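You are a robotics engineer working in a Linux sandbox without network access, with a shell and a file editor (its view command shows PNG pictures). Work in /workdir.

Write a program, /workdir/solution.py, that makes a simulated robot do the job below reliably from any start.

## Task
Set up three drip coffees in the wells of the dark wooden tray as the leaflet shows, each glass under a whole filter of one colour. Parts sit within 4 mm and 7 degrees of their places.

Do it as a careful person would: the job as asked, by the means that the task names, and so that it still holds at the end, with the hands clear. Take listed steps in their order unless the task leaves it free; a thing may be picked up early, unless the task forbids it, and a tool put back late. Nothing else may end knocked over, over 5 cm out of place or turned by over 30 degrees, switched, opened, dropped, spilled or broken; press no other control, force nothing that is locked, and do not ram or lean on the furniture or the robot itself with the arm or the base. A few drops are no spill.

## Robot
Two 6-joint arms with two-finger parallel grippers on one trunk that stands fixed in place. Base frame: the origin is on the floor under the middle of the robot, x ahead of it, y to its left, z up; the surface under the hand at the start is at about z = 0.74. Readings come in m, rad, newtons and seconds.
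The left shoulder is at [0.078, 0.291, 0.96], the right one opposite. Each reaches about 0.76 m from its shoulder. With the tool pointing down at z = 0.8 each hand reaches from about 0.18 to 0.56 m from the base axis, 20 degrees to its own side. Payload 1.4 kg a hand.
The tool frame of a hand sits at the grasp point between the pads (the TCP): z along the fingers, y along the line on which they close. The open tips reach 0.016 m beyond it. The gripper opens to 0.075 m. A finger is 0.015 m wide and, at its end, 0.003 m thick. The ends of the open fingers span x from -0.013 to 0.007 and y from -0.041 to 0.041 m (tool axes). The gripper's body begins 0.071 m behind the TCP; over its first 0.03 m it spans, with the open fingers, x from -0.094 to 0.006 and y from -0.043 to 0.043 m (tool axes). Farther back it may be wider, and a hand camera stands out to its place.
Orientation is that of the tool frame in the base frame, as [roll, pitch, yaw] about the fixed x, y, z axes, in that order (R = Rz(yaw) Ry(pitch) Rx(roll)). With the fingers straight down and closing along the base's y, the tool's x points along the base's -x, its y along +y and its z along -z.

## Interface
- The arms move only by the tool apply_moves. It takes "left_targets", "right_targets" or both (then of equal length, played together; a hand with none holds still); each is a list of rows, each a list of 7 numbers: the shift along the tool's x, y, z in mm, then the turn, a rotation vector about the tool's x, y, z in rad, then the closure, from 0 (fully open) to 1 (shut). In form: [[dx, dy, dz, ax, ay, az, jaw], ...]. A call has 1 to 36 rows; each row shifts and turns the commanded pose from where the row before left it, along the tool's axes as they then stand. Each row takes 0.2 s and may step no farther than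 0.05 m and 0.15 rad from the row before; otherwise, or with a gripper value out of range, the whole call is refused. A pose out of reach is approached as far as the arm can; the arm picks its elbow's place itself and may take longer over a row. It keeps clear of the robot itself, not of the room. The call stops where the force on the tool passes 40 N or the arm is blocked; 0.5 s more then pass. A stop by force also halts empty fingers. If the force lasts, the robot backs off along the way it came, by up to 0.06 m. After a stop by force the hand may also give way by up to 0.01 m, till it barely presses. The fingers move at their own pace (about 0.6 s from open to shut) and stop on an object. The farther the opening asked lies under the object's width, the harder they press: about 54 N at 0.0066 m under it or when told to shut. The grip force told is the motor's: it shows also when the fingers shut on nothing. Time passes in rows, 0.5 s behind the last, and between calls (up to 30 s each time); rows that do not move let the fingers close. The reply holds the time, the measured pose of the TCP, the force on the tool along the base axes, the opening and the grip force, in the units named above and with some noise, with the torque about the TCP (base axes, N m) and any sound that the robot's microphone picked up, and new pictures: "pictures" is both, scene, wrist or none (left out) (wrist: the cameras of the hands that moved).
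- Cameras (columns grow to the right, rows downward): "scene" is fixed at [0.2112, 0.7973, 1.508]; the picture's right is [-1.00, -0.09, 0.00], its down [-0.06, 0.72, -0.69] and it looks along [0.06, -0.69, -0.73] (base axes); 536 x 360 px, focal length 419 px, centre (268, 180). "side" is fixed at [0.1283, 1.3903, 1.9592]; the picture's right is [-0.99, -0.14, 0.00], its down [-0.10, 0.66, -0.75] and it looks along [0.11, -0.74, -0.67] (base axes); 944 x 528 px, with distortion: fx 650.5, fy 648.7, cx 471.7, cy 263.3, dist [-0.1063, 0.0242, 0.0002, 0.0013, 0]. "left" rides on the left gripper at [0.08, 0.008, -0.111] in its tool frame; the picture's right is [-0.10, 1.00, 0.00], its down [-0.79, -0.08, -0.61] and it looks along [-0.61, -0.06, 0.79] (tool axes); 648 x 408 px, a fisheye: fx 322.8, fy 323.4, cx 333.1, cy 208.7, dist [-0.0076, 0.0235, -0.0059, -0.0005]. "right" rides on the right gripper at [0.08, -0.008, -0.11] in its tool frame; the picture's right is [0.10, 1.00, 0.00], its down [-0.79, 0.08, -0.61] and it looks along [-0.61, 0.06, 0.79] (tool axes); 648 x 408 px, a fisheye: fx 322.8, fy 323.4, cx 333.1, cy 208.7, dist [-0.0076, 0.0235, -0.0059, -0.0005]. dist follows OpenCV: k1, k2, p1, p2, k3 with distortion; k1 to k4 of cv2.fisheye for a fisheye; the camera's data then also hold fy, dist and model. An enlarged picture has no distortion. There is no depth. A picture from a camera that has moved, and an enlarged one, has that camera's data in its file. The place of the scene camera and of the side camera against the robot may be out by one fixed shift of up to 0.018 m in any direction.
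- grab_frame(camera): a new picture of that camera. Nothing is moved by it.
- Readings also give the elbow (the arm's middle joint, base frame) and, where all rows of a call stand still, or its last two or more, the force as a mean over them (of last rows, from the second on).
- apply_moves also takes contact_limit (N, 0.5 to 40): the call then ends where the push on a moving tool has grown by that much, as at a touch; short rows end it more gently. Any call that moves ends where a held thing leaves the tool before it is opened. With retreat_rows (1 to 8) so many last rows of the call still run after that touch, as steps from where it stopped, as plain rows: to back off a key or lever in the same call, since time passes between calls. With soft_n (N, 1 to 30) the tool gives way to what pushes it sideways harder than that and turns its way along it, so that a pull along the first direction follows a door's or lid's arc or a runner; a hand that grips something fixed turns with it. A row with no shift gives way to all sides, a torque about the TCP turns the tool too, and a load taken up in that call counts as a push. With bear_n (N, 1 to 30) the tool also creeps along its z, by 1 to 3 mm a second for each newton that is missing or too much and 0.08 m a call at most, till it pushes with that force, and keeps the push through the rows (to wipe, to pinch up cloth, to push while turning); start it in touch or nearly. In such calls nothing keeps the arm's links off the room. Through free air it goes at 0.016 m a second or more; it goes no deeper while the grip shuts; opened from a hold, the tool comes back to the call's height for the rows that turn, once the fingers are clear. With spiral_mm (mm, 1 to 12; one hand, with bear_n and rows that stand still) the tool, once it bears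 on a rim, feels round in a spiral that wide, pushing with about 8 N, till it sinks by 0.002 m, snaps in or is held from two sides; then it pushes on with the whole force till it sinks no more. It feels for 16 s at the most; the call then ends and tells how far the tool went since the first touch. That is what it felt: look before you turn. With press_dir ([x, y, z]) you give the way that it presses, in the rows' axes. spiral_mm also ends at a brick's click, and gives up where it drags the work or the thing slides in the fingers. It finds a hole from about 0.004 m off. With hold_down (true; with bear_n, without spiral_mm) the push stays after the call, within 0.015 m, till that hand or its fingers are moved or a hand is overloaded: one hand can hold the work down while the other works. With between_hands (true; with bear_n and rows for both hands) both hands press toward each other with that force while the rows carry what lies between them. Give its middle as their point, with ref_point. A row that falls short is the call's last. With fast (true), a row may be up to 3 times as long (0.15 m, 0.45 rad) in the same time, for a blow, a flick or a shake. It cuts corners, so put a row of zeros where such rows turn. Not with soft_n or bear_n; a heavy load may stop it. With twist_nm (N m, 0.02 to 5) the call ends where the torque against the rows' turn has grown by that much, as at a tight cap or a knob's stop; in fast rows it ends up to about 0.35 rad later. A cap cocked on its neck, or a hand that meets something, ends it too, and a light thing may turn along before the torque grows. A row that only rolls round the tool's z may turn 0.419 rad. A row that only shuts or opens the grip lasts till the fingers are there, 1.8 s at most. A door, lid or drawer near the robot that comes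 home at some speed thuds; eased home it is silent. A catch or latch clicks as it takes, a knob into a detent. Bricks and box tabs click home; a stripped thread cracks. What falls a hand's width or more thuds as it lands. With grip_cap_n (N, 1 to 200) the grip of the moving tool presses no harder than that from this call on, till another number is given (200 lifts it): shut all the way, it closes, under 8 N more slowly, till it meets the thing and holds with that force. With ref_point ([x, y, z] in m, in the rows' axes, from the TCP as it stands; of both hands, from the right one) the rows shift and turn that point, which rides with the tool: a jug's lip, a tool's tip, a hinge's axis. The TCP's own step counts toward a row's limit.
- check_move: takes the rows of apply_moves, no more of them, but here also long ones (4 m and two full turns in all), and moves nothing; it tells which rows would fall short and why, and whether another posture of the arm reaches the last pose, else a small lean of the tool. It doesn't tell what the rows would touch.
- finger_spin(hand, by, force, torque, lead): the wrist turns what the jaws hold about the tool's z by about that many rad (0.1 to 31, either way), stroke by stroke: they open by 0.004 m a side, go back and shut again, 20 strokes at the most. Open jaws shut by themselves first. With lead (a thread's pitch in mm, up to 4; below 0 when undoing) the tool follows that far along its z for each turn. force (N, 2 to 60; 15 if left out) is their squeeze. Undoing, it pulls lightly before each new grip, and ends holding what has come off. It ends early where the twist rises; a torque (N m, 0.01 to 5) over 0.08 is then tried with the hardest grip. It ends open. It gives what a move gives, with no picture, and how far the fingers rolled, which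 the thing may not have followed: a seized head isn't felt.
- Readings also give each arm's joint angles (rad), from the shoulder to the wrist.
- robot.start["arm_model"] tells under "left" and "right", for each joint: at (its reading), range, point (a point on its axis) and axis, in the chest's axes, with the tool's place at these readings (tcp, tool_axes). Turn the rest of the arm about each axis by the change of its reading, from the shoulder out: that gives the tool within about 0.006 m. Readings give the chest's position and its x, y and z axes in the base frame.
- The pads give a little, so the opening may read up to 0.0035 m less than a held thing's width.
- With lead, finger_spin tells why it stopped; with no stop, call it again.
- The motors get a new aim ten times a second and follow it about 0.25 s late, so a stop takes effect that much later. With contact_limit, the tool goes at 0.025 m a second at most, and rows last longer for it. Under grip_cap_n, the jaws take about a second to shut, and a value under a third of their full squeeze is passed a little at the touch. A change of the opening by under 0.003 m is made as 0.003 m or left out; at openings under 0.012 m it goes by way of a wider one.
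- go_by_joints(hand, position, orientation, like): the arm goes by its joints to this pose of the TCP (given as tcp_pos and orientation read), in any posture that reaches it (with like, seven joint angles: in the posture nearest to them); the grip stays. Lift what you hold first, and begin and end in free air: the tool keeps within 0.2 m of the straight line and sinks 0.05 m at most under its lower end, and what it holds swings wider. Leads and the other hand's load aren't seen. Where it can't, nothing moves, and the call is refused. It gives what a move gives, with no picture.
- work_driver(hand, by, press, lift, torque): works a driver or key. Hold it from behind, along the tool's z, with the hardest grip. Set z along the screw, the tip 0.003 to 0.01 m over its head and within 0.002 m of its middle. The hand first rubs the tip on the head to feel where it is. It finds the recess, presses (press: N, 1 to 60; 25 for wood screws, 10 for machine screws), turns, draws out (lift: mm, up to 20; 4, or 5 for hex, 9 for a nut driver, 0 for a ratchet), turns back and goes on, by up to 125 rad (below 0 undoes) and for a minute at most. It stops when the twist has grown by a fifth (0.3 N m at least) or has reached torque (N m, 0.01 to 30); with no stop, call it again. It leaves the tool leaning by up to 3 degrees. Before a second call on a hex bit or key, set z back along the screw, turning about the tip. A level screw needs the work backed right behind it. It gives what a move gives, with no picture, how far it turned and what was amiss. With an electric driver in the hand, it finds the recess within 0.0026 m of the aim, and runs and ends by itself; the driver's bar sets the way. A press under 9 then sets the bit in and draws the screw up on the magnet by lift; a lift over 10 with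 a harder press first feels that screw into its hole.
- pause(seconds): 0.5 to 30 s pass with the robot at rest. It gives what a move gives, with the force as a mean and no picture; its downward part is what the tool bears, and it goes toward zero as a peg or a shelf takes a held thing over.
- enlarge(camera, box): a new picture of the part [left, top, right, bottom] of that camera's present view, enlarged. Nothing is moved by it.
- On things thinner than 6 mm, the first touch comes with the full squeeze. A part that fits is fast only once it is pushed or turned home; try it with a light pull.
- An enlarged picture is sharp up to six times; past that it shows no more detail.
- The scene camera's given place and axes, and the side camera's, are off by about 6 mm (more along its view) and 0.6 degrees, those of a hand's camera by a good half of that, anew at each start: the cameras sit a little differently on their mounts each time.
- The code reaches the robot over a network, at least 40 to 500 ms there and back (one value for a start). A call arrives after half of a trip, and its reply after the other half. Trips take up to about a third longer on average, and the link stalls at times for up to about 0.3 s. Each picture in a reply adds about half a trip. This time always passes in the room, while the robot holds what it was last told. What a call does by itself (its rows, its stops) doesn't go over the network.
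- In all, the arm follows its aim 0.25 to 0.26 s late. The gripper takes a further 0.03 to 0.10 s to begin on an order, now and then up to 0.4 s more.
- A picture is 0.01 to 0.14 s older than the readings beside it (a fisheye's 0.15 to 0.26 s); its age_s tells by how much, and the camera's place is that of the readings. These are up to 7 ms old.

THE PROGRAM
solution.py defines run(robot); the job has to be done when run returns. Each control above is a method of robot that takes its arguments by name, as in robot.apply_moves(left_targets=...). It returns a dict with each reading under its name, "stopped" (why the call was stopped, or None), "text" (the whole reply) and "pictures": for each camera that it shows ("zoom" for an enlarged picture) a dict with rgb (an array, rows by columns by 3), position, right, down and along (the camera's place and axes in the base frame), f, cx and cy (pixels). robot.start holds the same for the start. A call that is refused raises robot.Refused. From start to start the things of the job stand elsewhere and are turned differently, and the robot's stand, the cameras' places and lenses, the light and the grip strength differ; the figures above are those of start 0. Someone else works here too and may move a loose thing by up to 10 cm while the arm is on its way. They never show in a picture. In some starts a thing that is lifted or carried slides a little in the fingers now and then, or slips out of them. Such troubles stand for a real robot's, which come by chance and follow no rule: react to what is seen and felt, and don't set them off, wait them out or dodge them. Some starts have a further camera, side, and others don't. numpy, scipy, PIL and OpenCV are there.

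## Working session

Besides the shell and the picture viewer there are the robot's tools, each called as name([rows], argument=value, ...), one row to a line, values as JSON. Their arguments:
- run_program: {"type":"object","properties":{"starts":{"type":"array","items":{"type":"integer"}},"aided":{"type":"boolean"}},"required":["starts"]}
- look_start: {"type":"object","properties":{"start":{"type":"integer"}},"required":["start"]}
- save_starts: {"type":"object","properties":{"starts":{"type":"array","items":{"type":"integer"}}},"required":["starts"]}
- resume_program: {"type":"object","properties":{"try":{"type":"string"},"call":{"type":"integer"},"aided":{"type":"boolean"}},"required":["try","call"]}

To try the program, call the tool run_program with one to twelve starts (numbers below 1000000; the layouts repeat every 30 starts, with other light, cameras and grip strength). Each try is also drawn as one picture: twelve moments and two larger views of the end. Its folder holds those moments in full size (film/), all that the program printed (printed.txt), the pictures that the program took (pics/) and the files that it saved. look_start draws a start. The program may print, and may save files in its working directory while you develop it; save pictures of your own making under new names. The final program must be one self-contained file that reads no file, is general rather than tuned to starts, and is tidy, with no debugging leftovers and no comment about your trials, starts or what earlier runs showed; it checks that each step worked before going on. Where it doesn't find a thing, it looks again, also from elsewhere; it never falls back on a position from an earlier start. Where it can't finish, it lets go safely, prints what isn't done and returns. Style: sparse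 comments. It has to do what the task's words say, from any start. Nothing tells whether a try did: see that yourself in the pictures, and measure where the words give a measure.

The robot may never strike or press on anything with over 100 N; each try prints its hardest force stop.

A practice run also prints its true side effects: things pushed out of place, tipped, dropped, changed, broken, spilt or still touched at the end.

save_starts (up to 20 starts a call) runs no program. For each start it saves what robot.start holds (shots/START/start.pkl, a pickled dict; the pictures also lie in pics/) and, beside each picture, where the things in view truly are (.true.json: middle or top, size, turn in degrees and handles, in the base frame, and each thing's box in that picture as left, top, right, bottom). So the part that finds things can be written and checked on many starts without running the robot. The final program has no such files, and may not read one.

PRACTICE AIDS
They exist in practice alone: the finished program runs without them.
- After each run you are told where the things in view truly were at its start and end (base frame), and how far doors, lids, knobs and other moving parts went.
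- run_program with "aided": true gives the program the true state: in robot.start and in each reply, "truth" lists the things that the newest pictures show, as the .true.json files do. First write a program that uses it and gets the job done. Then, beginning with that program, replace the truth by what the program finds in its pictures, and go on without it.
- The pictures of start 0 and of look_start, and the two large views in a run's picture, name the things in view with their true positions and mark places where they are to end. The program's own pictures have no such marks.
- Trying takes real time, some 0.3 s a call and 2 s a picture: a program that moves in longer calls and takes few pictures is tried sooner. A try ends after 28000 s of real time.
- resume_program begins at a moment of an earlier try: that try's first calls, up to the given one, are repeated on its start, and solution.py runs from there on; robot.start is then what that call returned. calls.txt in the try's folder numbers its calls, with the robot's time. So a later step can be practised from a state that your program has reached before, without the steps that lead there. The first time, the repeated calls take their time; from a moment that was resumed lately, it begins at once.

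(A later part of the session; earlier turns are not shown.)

```bash
cd /workdir && wc -l src/*.py && cat src/a_head.py src/b_shapes.py src/c_vision.py
```

```text
  102 src/a_head.py
  173 src/b_shapes.py
  239 src/c_vision.py
  249 src/d_arm.py
  283 src/e_world.py
  271 src/f_plan.py
  419 src/g_job.py
 1736 total
"""Sets up three drip coffees: glasses into the tray's wells, then plates, chambers, presses and lids."""
from contextlib import suppress
from dataclasses import dataclass, replace
from functools import cached_property
from itertools import islice

import cv2
import numpy as np
from scipy.linalg import block_diag
from scipy.ndimage import maximum_filter
from scipy.spatial import ConvexHull
from scipy.spatial.transform import Rotation

MM = 0.001
UP = np.array([0.0, 0.0, 1.0])
TABLE = 0.74
KINDS = ("glass", "plate", "chamber", "press", "lid")
COLOURS = ("red", "gold", "blue")  # as in the leaflet, from the robot's left to its right


def unit(v):
    v = np.asarray(v, float)
    return v / np.maximum(np.linalg.norm(v, axis=-1, keepdims=True), 1e-12)


def rot(v):
    return Rotation.from_rotvec(v).as_matrix()


def rotvec(R):
    return Rotation.from_matrix(R).as_rotvec()


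def spread(*sigmas):
    return np.diag(np.square(np.hstack(sigmas)))


def spread_about(pivot, shift, turn):
    """The spread of a pose that shifts, and turns about a point so far from its origin."""
    lever = np.eye(6)
    lever[:3, 3:] = np.cross(np.eye(3), pivot)
    return lever @ spread(shift * np.ones(3), turn * np.ones(3)) @ lever.T


def flat(v):
    return np.linalg.norm(np.asarray(v)[..., :2], axis=-1)


def outside(*beyond):
    """The distance from a body, given how far a point lies beyond each of its faces."""
    return np.linalg.norm(np.maximum(beyond, 0), axis=0) + np.minimum(np.max(beyond, axis=0), 0)


def lean(axis):
    return np.arctan2(flat(axis), axis[2])


def levelled(axis):
    """The least turn that stands this axis upright."""
    return rot(unit(np.cross(axis, UP)) * lean(axis))


def azimuth(v):
    return np.arctan2(v[..., 1], v[..., 0])


def tool_rot(heading, tilt):
    """Fingers down and leaning toward the heading; they close along a level line."""
    c, s, ct, st = np.broadcast_arrays(np.cos(heading), np.sin(heading), np.cos(tilt), np.sin(tilt))
    rows = [[-ct * c, -s, st * c], [-ct * s, c, st * s], [-st, 0 * s, -ct]]
    return np.stack([np.stack(row, -1) for row in rows], -2)


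@dataclass
class Pose:
    p: np.ndarray
    R: np.ndarray

    def __matmul__(self, other):
        return Pose(self.p + self.R @ other.p, self.R @ other.R)

    def __sub__(self, other):
        return np.r_[self.p - other.p, rotvec(self.R @ other.R.T)]

    def inv(self):
        return Pose(-self.R.T @ self.p, self.R.T)

    def moved(self, step):
        return Pose(self.p + step[:3], rot(step[3:]) @ self.R)

    def raised(self, height):
        return Pose(self.p + UP * height, self.R)

    def out(self, points):
        return self.p + points @ self.R.T

    def into(self, points):
        return (points - self.p) @ self.R


def upright(p, yaw=0.0):
    return Pose(np.array(p, float), rot(UP * yaw))


# ---------------------------------------------------------------- shapes

def ring(radius, z, count):
    a = np.linspace(0, 2 * np.pi, count, endpoint=False)
    return np.c_[radius * np.cos(a), radius * np.sin(a), z + 0 * a], np.c_[-np.sin(a), np.cos(a), 0 * a]


def line(a, b, step=2.5 * MM):
    count = int(np.linalg.norm(b - a) / step) + 1
    return a + np.outer((np.arange(count) + 0.5) / count, b - a), np.tile(unit(b - a), (count, 1))


def join(pieces):
    return tuple(np.vstack(column) for column in zip(*pieces))


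def behind_turned(profile, points, eye):
    """Which points a body of revolution hides from the eye."""
    length = np.linalg.norm(eye - points, axis=1, keepdims=True)
    ray = (eye - points) / length
    r0, z0 = profile[:-1].T
    dr, dz = np.diff(profile, axis=0).T
    dz = np.where(np.abs(dz) < 1e-5, 1e-5, dz)
    at, rate = r0 + dr / dz * (points[:, 2:] - z0), dr / dz * ray[:, 2:]
    a = (ray[:, :2] ** 2).sum(1, keepdims=True) - rate ** 2
    b = (points[:, :2] * ray[:, :2]).sum(1, keepdims=True) - at * rate
    disc = b * b - a * ((points[:, :2] ** 2).sum(1, keepdims=True) - at ** 2)
    hit = False
    for sign in (1, -1):
        t = (sign * np.sqrt(np.maximum(disc, 0)) - b) / a
        u = (points[:, 2:] + t * ray[:, 2:] - z0) / dz
        hit = hit | ((disc > 0) & (t > 0.25 * MM) & (t < length) & (u >= 0) & (u <= 1)).any(1)
    return hit


class Shape:
    least = 0.2  # the share of its outline that it takes to fit it
    plain = 1.0  # how plainly its edges show


class Round(Shape):
    """A turned part, in mm as (radius, height): its section, and the edges that show in a picture."""

    def __init__(self, body, rings, near=(), far=(), sides=(), hull=None, plain=1.0):
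        self.body, self.hull = np.array(body) * MM, np.array(hull or body) * MM
        self.rings, self.sides = np.array([*rings, *near, *far]) * MM, np.array(sides) * MM
        self.halves = [0] * len(rings) + [1] * len(near) + [-1] * len(far)
        self.radius, self.height = self.hull.max(0)
        self.middle, self.plain = UP * self.height / 2, plain

    def edges(self, eye):
        pieces = []
        for (r, z), half in zip(self.rings, self.halves):
            points, along = ring(r, z, max(16, int(r * 2400)))
            kept = half * (points[:, :2] * unit(eye - points)[:, :2]).sum(1) >= abs(half) * 0.1 * r
            pieces.append((points[kept], along[kept]))
        for r0, z0, r1, z1 in self.sides:
            cosine = (r0 + (r1 - r0) / (z1 - z0) * (eye[2] - z0)) / max(flat(eye), 1e-6)
            for sign in (1, -1) if abs(cosine) < 0.95 else ():
                a = np.arctan2(eye[1], eye[0]) + sign * np.arccos(cosine)
                out = np.array([np.cos(a), np.sin(a), 0])
                pieces.append(line(out * r0 + UP * z0, out * r1 + UP * z1))
        points, along = join(pieces)
        shown = ~behind_turned(self.body, points, eye)
        return points[shown], along[shown]

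    def hides(self, points, eye):
        return behind_turned(self.hull, points, eye)

    def cage(self, wider=0.0, deeper=0.0):
        return np.vstack([ring(self.radius + wider, z, 12)[0] for z in (-deeper, self.height)])


class Tray(Shape):
    half = np.array([180, 55]) * MM
    height, floor, pitch, well, corner = np.array([18, 11, 115, 27.3, 12]) * MM
    radius, least = 0.19, 0.08

    def edges(self, eye):
        circle, along = ring(1.0, 0.0, 64)
        top = UP * self.height
        pieces = [(circle * self.well + top + [k * self.pitch, 0, 0], along) for k in (-1, 0, 1)]
        (a, b), c = self.half, self.corner
        for sign in (1, -1):
            pieces.append(line(top + [c - a, sign * b, 0], top + [a - c, sign * b, 0], 5 * MM))
            pieces.append(line(top + [sign * a, c - b, 0], top + [sign * a, b - c, 0]))
        return join(pieces)

    def hides(self, points, eye):
        at = points + (eye - points) * ((self.height - points[:, 2:]) / (eye[2] - points[:, 2:]))
        in_well = np.hypot((at[:, 0] + self.pitch / 2) % self.pitch - self.pitch / 2, at[:, 1]) < self.well
        return (points[:, 2] < self.height) & (np.abs(at[:, :2]) < self.half).all(1) & ~in_well


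class Stand:
    """The beam that carries the arms."""
    front, side, top = 0.165, 0.44, 0.865

    @classmethod
    def distance(cls, points):
        return outside(points[..., 0] - cls.front, np.abs(points[..., 1]) - cls.side, points[..., 2] - cls.top)

    @classmethod
    def hides(cls, points, eye):
        share = np.clip((cls.top - 0.001 - points[:, 2:]) / (eye[..., 2:] - points[:, 2:] + 1e-9), 0, 1)
        return cls.distance(points + (eye - points) * share) < 0


class Fingers(Shape):
    """Both fingers in the tool frame; y is counted outward from the pad."""
    outer = np.array([(6.5, 0.6, 16), (6.5, 2.0, 16), (6.65, 2.9, 15), (6.8, 7.6, -11.6), (7.0, 22.25, -47)]) * MM
    inner = np.array([(6.0, 0.15, 16), (-4.15, 0.05, 15.75), (-16.75, 0.05, 2), (-45.45, 1.95, -30)]) * MM

    def __init__(self, opening):
        self.gap = np.array([0, opening / 2, 0])

    def edges(self, eye):
        pieces = []
        for side in (1, -1):
            faces_eye = self.gap[1] - side * eye[1] > 8 * MM
            for path in (self.outer, self.inner) if faces_eye else (self.outer,):
                path = (path + self.gap) * [1, side, 1]
                pieces += [line(a, b, 0.8 * MM) for a, b in zip(path, path[1:])]
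        return join(pieces)

    def hides(self, points, eye):
        ray, margin = points - eye, 1.2 * MM
        t = (self.outer[0, 0] - eye[0]) / ray[:, 0]
        _, y, z = (eye + ray * t[:, None]).T
        out, crosses = np.abs(y) - self.gap[1], (t > 0) & (t < 1)
        thick = np.interp(z, np.array([-55, -11.6, 16]) * MM, np.array([26, 7.6, 2.9]) * MM)
        hit = crosses & ((z < -58 * MM) | (z < 16 * MM + margin) & (out > -margin) & (out < thick + margin))
        for side in (1, -1):
            t = (side * (self.gap[1] - margin) - eye[1]) / (ray[:, 1] + 1e-9)
            x, _, z = (eye + ray * t[:, None]).T
            hit |= (t > 0) & (t < 1) & (z < 16 * MM + margin) & (x < 7 * MM) & (x > 0.87 * z - 20 * MM)
        return hit


SHAPES = {
    "glass": Round(body=[(0, 9), (24, 9), (24.6, 20), (0, 20)], hull=[(0, 0), (26, 0), (30.8, 78), (0, 78)],
                   rings=[(30.3, 76.9), (28.35, 76.9)], near=[(24.6, 9.3), (26, 2.5)], far=[(24.3, 20.4)],
                   sides=[(26.3, 6, 30.1, 75)]),
    "plate": Round(body=[(0, 0), (25.5, 0), (25.5, 6), (40.1, 6), (40.9, 8.4), (40, 8.4), (40, 7.4), (31.9, 7.4),
                         (31.9, 15.4), (30.5, 15.3), (30.5, 7.3), (25.2, 7.3), (25.2, 1.5), (0, 1.5)],
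                   rings=[(41, 8.5)], near=[(40.25, 5.8), (32, 15.47)], far=[(39.9, 8.5), (30.4, 15.4), (25.1, 7.4)]),
    "chamber": Round(body=[(0, 0), (26, 0), (27.5, 2.3), (27.5, 53.5), (29.5, 53.5), (29.5, 56), (26.6, 56),
                           (26.6, 22), (0, 22)],
                     rings=[(26.56, 56), (29.5, 56), (27.56, 2.25)], sides=[(27.55, 5, 27.55, 52)]),
    "press": Round(body=[(0, 0), (24.3, 0.9), (24.4, 3.9), (23.5, 3.9), (23.5, 1.8), (2.8, 1.8), (2.8, 19), (5.7, 21),
                         (5.4, 32.7), (0, 32.7)],
                   rings=[(24.5, 4), (5.45, 32.75)], near=[(24.42, 0.9)], far=[(23.4, 4)],
                   sides=[(5.75, 22, 5.75, 31), (2.85, 5, 2.85, 18)]),
    "lid": Round(body=[(0, 0), (25, 0), (25, 6), (30.8, 6), (30.9, 7.6), (5, 12), (5, 15.5), (7.2, 17.5),
                       (7.1, 26.5), (6, 28.1), (0, 28.1)],
                 rings=[(31, 7.7), (6.05, 28.2)], near=[(30.87, 6)], sides=[(7.25, 18, 7.25, 26)]),
    "tray": Tray(),
}
TOPPLED = {  # how those that can lie on their sides show then, and how far they lean
    "glass": (Round(body=[(0, 9), (24, 9), (24.6, 20), (0, 20)], hull=[(0, 0), (26, 0), (30.8, 78), (0, 78)],
                    rings=[(30.3, 77.3), (24.4, 20.3)], near=[(24.3, 9.3), (26, 1)], sides=[(26.3, 6, 30.6, 76)],
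                    plain=0.8), 1.51),
    "chamber": (SHAPES["chamber"], 1.535),
}


def post(kind, pose):
    """The upright cylinder round a part, as x, y, radius and top."""
    hull = pose.out(np.vstack([ring(r, z, 8)[0] for r, z in SHAPES[kind].hull]))
    middle = (hull.min(0) + hull.max(0)) / 2
    return [*middle[:2], flat(hull - middle).max(), hull[:, 2].max()]


# ---------------------------------------------------------------- pictures

TONES = np.array([[0.2, 0.2, 0.2], [1.2, -1.2, 0.0], [0.0, -1.0, 1.0]], np.float32)


def sample(image, uv):
    uv = uv.astype(np.float32)
    return cv2.remap(image, uv[..., 0], uv[..., 1], cv2.INTER_LINEAR, borderMode=cv2.BORDER_REPLICATE)


def grain(tones, light, faint):
    """The direction of the edges at each pixel, as the cosine and sine of twice their normal's angle."""
    gx, gy = (cv2.Scharr(tones, -1, *d) / (32 * light[..., None]) for d in ((1, 0), (0, 1)))
    turn = np.dstack([(gx * gx - gy * gy).sum(2), 2 * (gx * gy).sum(2)])
    return (turn / ((gx * gx + gy * gy).sum(2, keepdims=True) + faint ** 2)).astype(np.float32)


def camera_of(picture):
    u, _, v = np.linalg.svd(np.array([picture["right"], picture["down"], picture["along"]]).T)
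    return Pose(np.array(picture["position"], float), u @ v)


@dataclass
class Fit:
    """A pose that matches the picture; `grasp` @ (true - pose) is noise of unit size."""
    pose: Pose
    grasp: np.ndarray
    quality: float
    share: float

    @property
    def merit(self):
        return self.quality * self.share


class View:
    """An undistorted picture, its camera, and what stands in the way as (shape, pose)."""

    def __init__(self, picture, camera, blockers=()):
        self.camera, self.blockers = camera, list(blockers)
        self.f, self.centre = picture["f"], np.array([picture["cx"], picture["cy"]]) - 0.5
        self.rgb = cv2.GaussianBlur(picture["rgb"].astype(np.float32), (0, 0), 0.8)
        self.size = np.array(self.rgb.shape[1::-1])
        self.tones = self.rgb @ TONES.T
        self.light = cv2.GaussianBlur(self.rgb.mean(2), (0, 0), 2) + 20

    def pixels(self, points):
        q = self.camera.into(points)
        return self.centre + self.f * q[..., :2] / np.maximum(q[..., 2:], 1e-3)

    def framed(self, points, margin=5):
        uv = self.pixels(points)
        return (uv > margin).all(-1) & (uv < self.size - 1 - margin).all(-1)

    def shows(self, points):
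        shown = self.framed(points)
        for shape, pose in self.blockers:
            if shown.any():
                shown[shown] = ~shape.hides(pose.into(points[shown]), pose.into(self.camera.p))
        return shown

    def outline(self, shape, pose):
        """The edge points in view, their normals, how they move with the pose, and their share of all."""
        local, along = shape.edges(pose.into(self.camera.p))
        points = pose.out(local)
        shown = self.shows(points)
        points, along = points[shown], along[shown] @ pose.R.T
        uv = self.pixels(points)
        normal = unit(self.pixels(points + along * 1e-4) - uv)[:, ::-1] * [1, -1]
        q = self.camera.into(points)
        shift = (np.c_[normal, -(normal * q[:, :2]).sum(1) / q[:, 2]] * self.f / q[:, 2:]) @ self.camera.R.T
        return uv, normal, np.c_[shift, np.cross(points - pose.p, shift)], shown.mean()

    def steps(self, uv, normal, reach):
        """Place and strength of the colour steps along each normal, on a half-pixel grid."""
        s = np.arange(-reach - 1, reach + 1.25, 0.5)
        at = uv[:, None] + s[:, None] * normal[:, None]
        side = normal[:, None, ::-1] * [1.5, -1.5]
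        tones = sum(sample(self.tones, at + k * side) for k in (-1, 0, 1)) / 3
        slope = np.linalg.norm(tones[:, 2:] - tones[:, :-2], axis=2)
        a, b, c = slope[:, :-2], slope[:, 1:-1], slope[:, 2:]
        peak = (b >= a) & (b > c)
        contrast = (b / sample(self.light, at[:, 2:-2])) ** 2
        place = s[2:-2] + peak * 0.25 * (a - c) / np.minimum(a - 2 * b + c, -1e-6)
        return place, peak * contrast / (contrast + 0.035 ** 2)

    def nearest_steps(self, uv, normal, sigma):
        place, strength = self.steps(uv, normal, np.ceil(2.5 * sigma))
        weight = strength * np.exp(-0.5 * (place / sigma) ** 2)
        best = np.arange(len(uv)), weight.argmax(1)
        return place[best], weight[best]

    def search(self, uv, normal, motion, prior, off):
        """The change of pose, within the prior, that lays most of the outline on colour steps."""
        rng = np.random.default_rng(len(uv))
        reach = int(np.clip(3 * np.sqrt(((motion @ prior) * motion).sum(1).max()), 6, 45))
        strength = self.steps(uv, normal, reach)[1].astype(np.float32)
        stiff = np.linalg.inv(prior)
        tries = np.vstack([np.zeros(6), rng.normal(size=(2000, 6)) @ np.linalg.cholesky(prior).T * 1.3 - off])
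        for sigma in np.geomspace(max(reach / 6, 1.5), 0.7, 6):
            near = np.minimum(cv2.GaussianBlur(strength, (0, 1), 2 * sigma) * 5 * sigma, 1.0)
            near = np.pad(near - 0.6 * cv2.blur(near, (int(16 * sigma) | 1, 1)), ((0, 0), (1, 1)))
            cell = np.clip(2 * (tries @ motion.T + reach) + 1.5, 0, near.shape[1] - 1).astype(int)
            strain = (((tries + off) @ stiff) * (tries + off)).sum(1)
            best = tries[np.argsort(0.004 * strain - near[np.arange(len(uv)), cell].mean(1))[:24]]
            scatter = np.linalg.cholesky(np.linalg.inv(motion.T @ motion * 4 / (len(uv) * sigma ** 2) + 4 * stiff))
            tries = np.vstack([best, np.repeat(best, 40, 0) + rng.normal(size=(960, 6)) @ scatter.T])
        return best[0]

    def fit(self, shape, guess, prior):
        pose = guess
        for sigma in (None, None, 1.2, 1.0, 1.0):
            uv, normal, motion, share = self.outline(shape, pose)
            if len(uv) < 20:
                return None
            if sigma is None:
                pose = pose.moved(self.search(uv, normal, motion, prior, pose - guess))
                continue
            gap, weight = self.nearest_steps(uv, normal, sigma)
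            info, stiff = motion.T @ (motion * weight[:, None]), np.linalg.inv(prior)
            loose = 0.05 * stiff
            pose = pose.moved(np.linalg.solve(info + loose, motion.T @ (weight * gap) - loose @ (pose - guess)))
        values, vectors = np.linalg.eigh(info)
        return Fit(pose, (vectors * np.sqrt(np.maximum(values, 0))).T, weight.mean() / shape.plain, share)

    def paint(self, points):
        points = points[self.shows(points)]
        return sample(self.rgb, self.pixels(points)[None])[0] if len(points) > 5 else np.zeros((0, 3))

    @cached_property
    def wood(self):
        """The colour of the table top, which all other colours are measured against."""
        rgb = self.paint(np.mgrid[0.2:0.7:0.013, -0.55:0.55:0.013, TABLE:1].reshape(3, -1).T)
        rgb = rgb[:max(len(rgb) * 2 // 3, 20)]  # the far part may be behind the leaflet
        return np.median(rgb[rgb.sum(1) >= np.median(rgb.sum(1))], 0) if len(rgb) > 10 else None

    def shades(self, points):
        """Lightness, greenness and blueness at the points in view."""
        rgb = self.paint(points)
        red, green, blue = np.log((rgb + 12) / (self.wood + 12)).T
        return rgb.sum(1) / self.wood.sum(), green - red, blue - red

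    @cached_property
    def lone_edges(self):
        """The grain of the picture, less that of stripes like the table's."""
        field = grain(self.tones, self.light, 0.012)
        return cv2.GaussianBlur(field, (0, 0), 1.3) - cv2.GaussianBlur(field, (0, 0), 8)

    def lying_match(self, kind, pose, shifts=np.mgrid[-1:2, -1:2, :1].reshape(3, -1).T * MM):
        """How well a part on its side matches the picture, for each of these shifts of its pose."""
        eye, arc = pose.into(self.camera.p), ring(0.025, 0, 20)[0]
        arc = arc[arc @ unit(eye * [1, 1, 0]) > 0.01]
        bands = [pose.out(arc + UP * z) + shifts[:, None] for z in (0.0055, 0.0145, 0.026)]
        foot, middle, wall = (np.log((sample(self.rgb, self.pixels(band)) + 12) / (self.wood + 12)) for band in bands)
        if kind == "glass":  # the milk is paler than the glass on both sides of it
            match = np.clip((middle - np.maximum(foot, wall))[..., 2] / 0.15, -0.5, 1).mean(1)
        else:
            match = np.minimum(np.abs(wall[..., 2] - wall[..., 0]) / 0.3, 1).mean(1)
        likely = match > 0.3
        if likely.any():
            points, along = (v[::3] for v in TOPPLED[kind][0].edges(eye))
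            u, v = unit(self.pixels(pose.out(points + along * 1e-4)) - self.pixels(pose.out(points))).T
            edges = sample(self.lone_edges, self.pixels(pose.out(points) + shifts[likely, None]))
            match[likely] *= (edges * np.c_[v * v - u * u, -2 * u * v]).sum(2).mean(1)
        return match * likely

    def toppled(self, kind, cell=0.05):
        """Poses at which a part lying on the table would match the picture; the clearest first."""
        shape, slant = TOPPLED[kind]
        shifts = np.mgrid[-0.5:0.5:26j, -0.5:0.5:26j, 0:1].reshape(3, -1).T * cell
        spots = np.mgrid[0.2:0.8:cell, -0.65:0.66:cell, TABLE + 0.029:1].reshape(3, -1).T
        found = []
        for spot in spots[self.shows(spots) & (np.linalg.norm(spots - self.camera.p, axis=1) < 0.42)]:
            for R in rot(ring(1.0, 0.0, 48)[1] * slant):
                match = self.lying_match(kind, Pose(spot - R @ shape.middle, R), shifts)
                found.append((match.max(), Pose(spot - R @ shape.middle + shifts[match.argmax()], R)))
        return [pose for _, pose in sorted(found, key=lambda entry: -entry[0])]

    def circles(self, level, cell=2 * MM):
        """Level circles as (centre, radius), as they would lie at this height; the clearest first."""
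        x, y = np.meshgrid(np.arange(0.08, 0.92, cell), np.arange(-0.72, 0.72, cell), indexing="ij")
        ground = np.dstack([x, y, level + 0 * x])
        seen = self.framed(ground) & (np.linalg.norm(ground - self.camera.p, axis=2) < self.f / 500)
        if seen.sum() < 1000:
            return []
        left, top, width, height = cv2.boundingRect(seen.astype(np.uint8))
        ground, seen = ground[top:top + height, left:left + width], seen[top:top + height, left:left + width]
        uv = self.pixels(ground)
        fields = cv2.split(grain(sample(self.tones, uv), sample(self.light, uv), 0.025) * seen[..., None])
        radii, scores = np.geomspace(0.021, 0.05, 22), []
        for radius in radii / cell:
            v, u = np.mgrid[-27:28, -27:28]
            band = np.exp(-0.5 * ((np.hypot(u, v) - radius) / 0.6) ** 2)
            turn = band / band.sum() * np.exp(2j * np.arctan2(v, u))
            scores.append(sum(cv2.filter2D(f, -1, k, borderType=cv2.BORDER_CONSTANT)
                              for f, k in zip(fields, (turn.real, turn.imag))))
        scores = np.array(scores)
        peaks = np.argwhere((scores > 0.2) & (scores == maximum_filter(scores, (5, 7, 7))))
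        peaks = sorted(map(tuple, peaks), key=lambda peak: -scores[peak])[:24]
        return [(ground[i, j], radii[k]) for k, i, j in peaks]


PATCHES = {  # rings in mm on a part's body, and on what is dark in it
    "glass": ([(8, 20.5), (16, 20.5)], []),
    "plate": ([(36, 8.3), (27, 8), (15, 2)], []),
    "chamber": ([(27.9, 15), (27.9, 30), (27.9, 45), (28, 56.3)], [(8, 56), (16, 56)]),
    "press": ([(12, 2), (19, 2)], []),
    "lid": ([(17, 10), (25, 8.8)], [(3, 28), (7.5, 22)])}
UNCLEAR = "unclear"


def colour_of(view, kind, pose):
    """The colour of a part of this kind at this pose, or None if the picture there is unlike it."""
    def shades(rings):
        points = np.vstack([ring(r * MM, z * MM, 32)[0] for r, z in rings])
        return view.shades(pose.out(points[~behind_turned(SHAPES[kind].body, points, pose.into(view.camera.p))]))

    if view.wood is None:
        return UNCLEAR
    body, core = PATCHES[kind]
    (light, green, blue), inner = shades(body), shades(core or body)[0]
    if min(len(light), len(inner)) < 6:
        return UNCLEAR
    if kind == "glass":
        return "clear" if np.median(light) > 0.98 and np.median(blue) > 0.03 else None
    if (np.median(light) < 0.2 or kind == "chamber" and np.median(inner) > 0.27
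            or kind == "lid" and np.percentile(inner, 20) > 0.7 * np.median(light)):
        return None
    return "blue" if np.mean(blue > 0.35) > 0.3 else "red" if np.mean(green < 0.2 * blue - 0.17) > 0.35 else "gold"


def on_wood(view, kind, pose):
    """Whether the table shows round a part; it does not round a picture on the leaflet."""
    x, y, radius, _ = post(kind, pose)
    points = np.vstack([ring(radius + gap, pose.p[2], 32)[0] for gap in (0.012, 0.024)]) + [x, y, 0]
    light, green, blue = view.shades(points[~SHAPES[kind].hides(pose.into(points), pose.into(view.camera.p))])
    return np.sum((light > 0.5) & (np.abs(green) < 0.15) & (np.abs(blue) < 0.22)) >= 0.3 * len(light)
```

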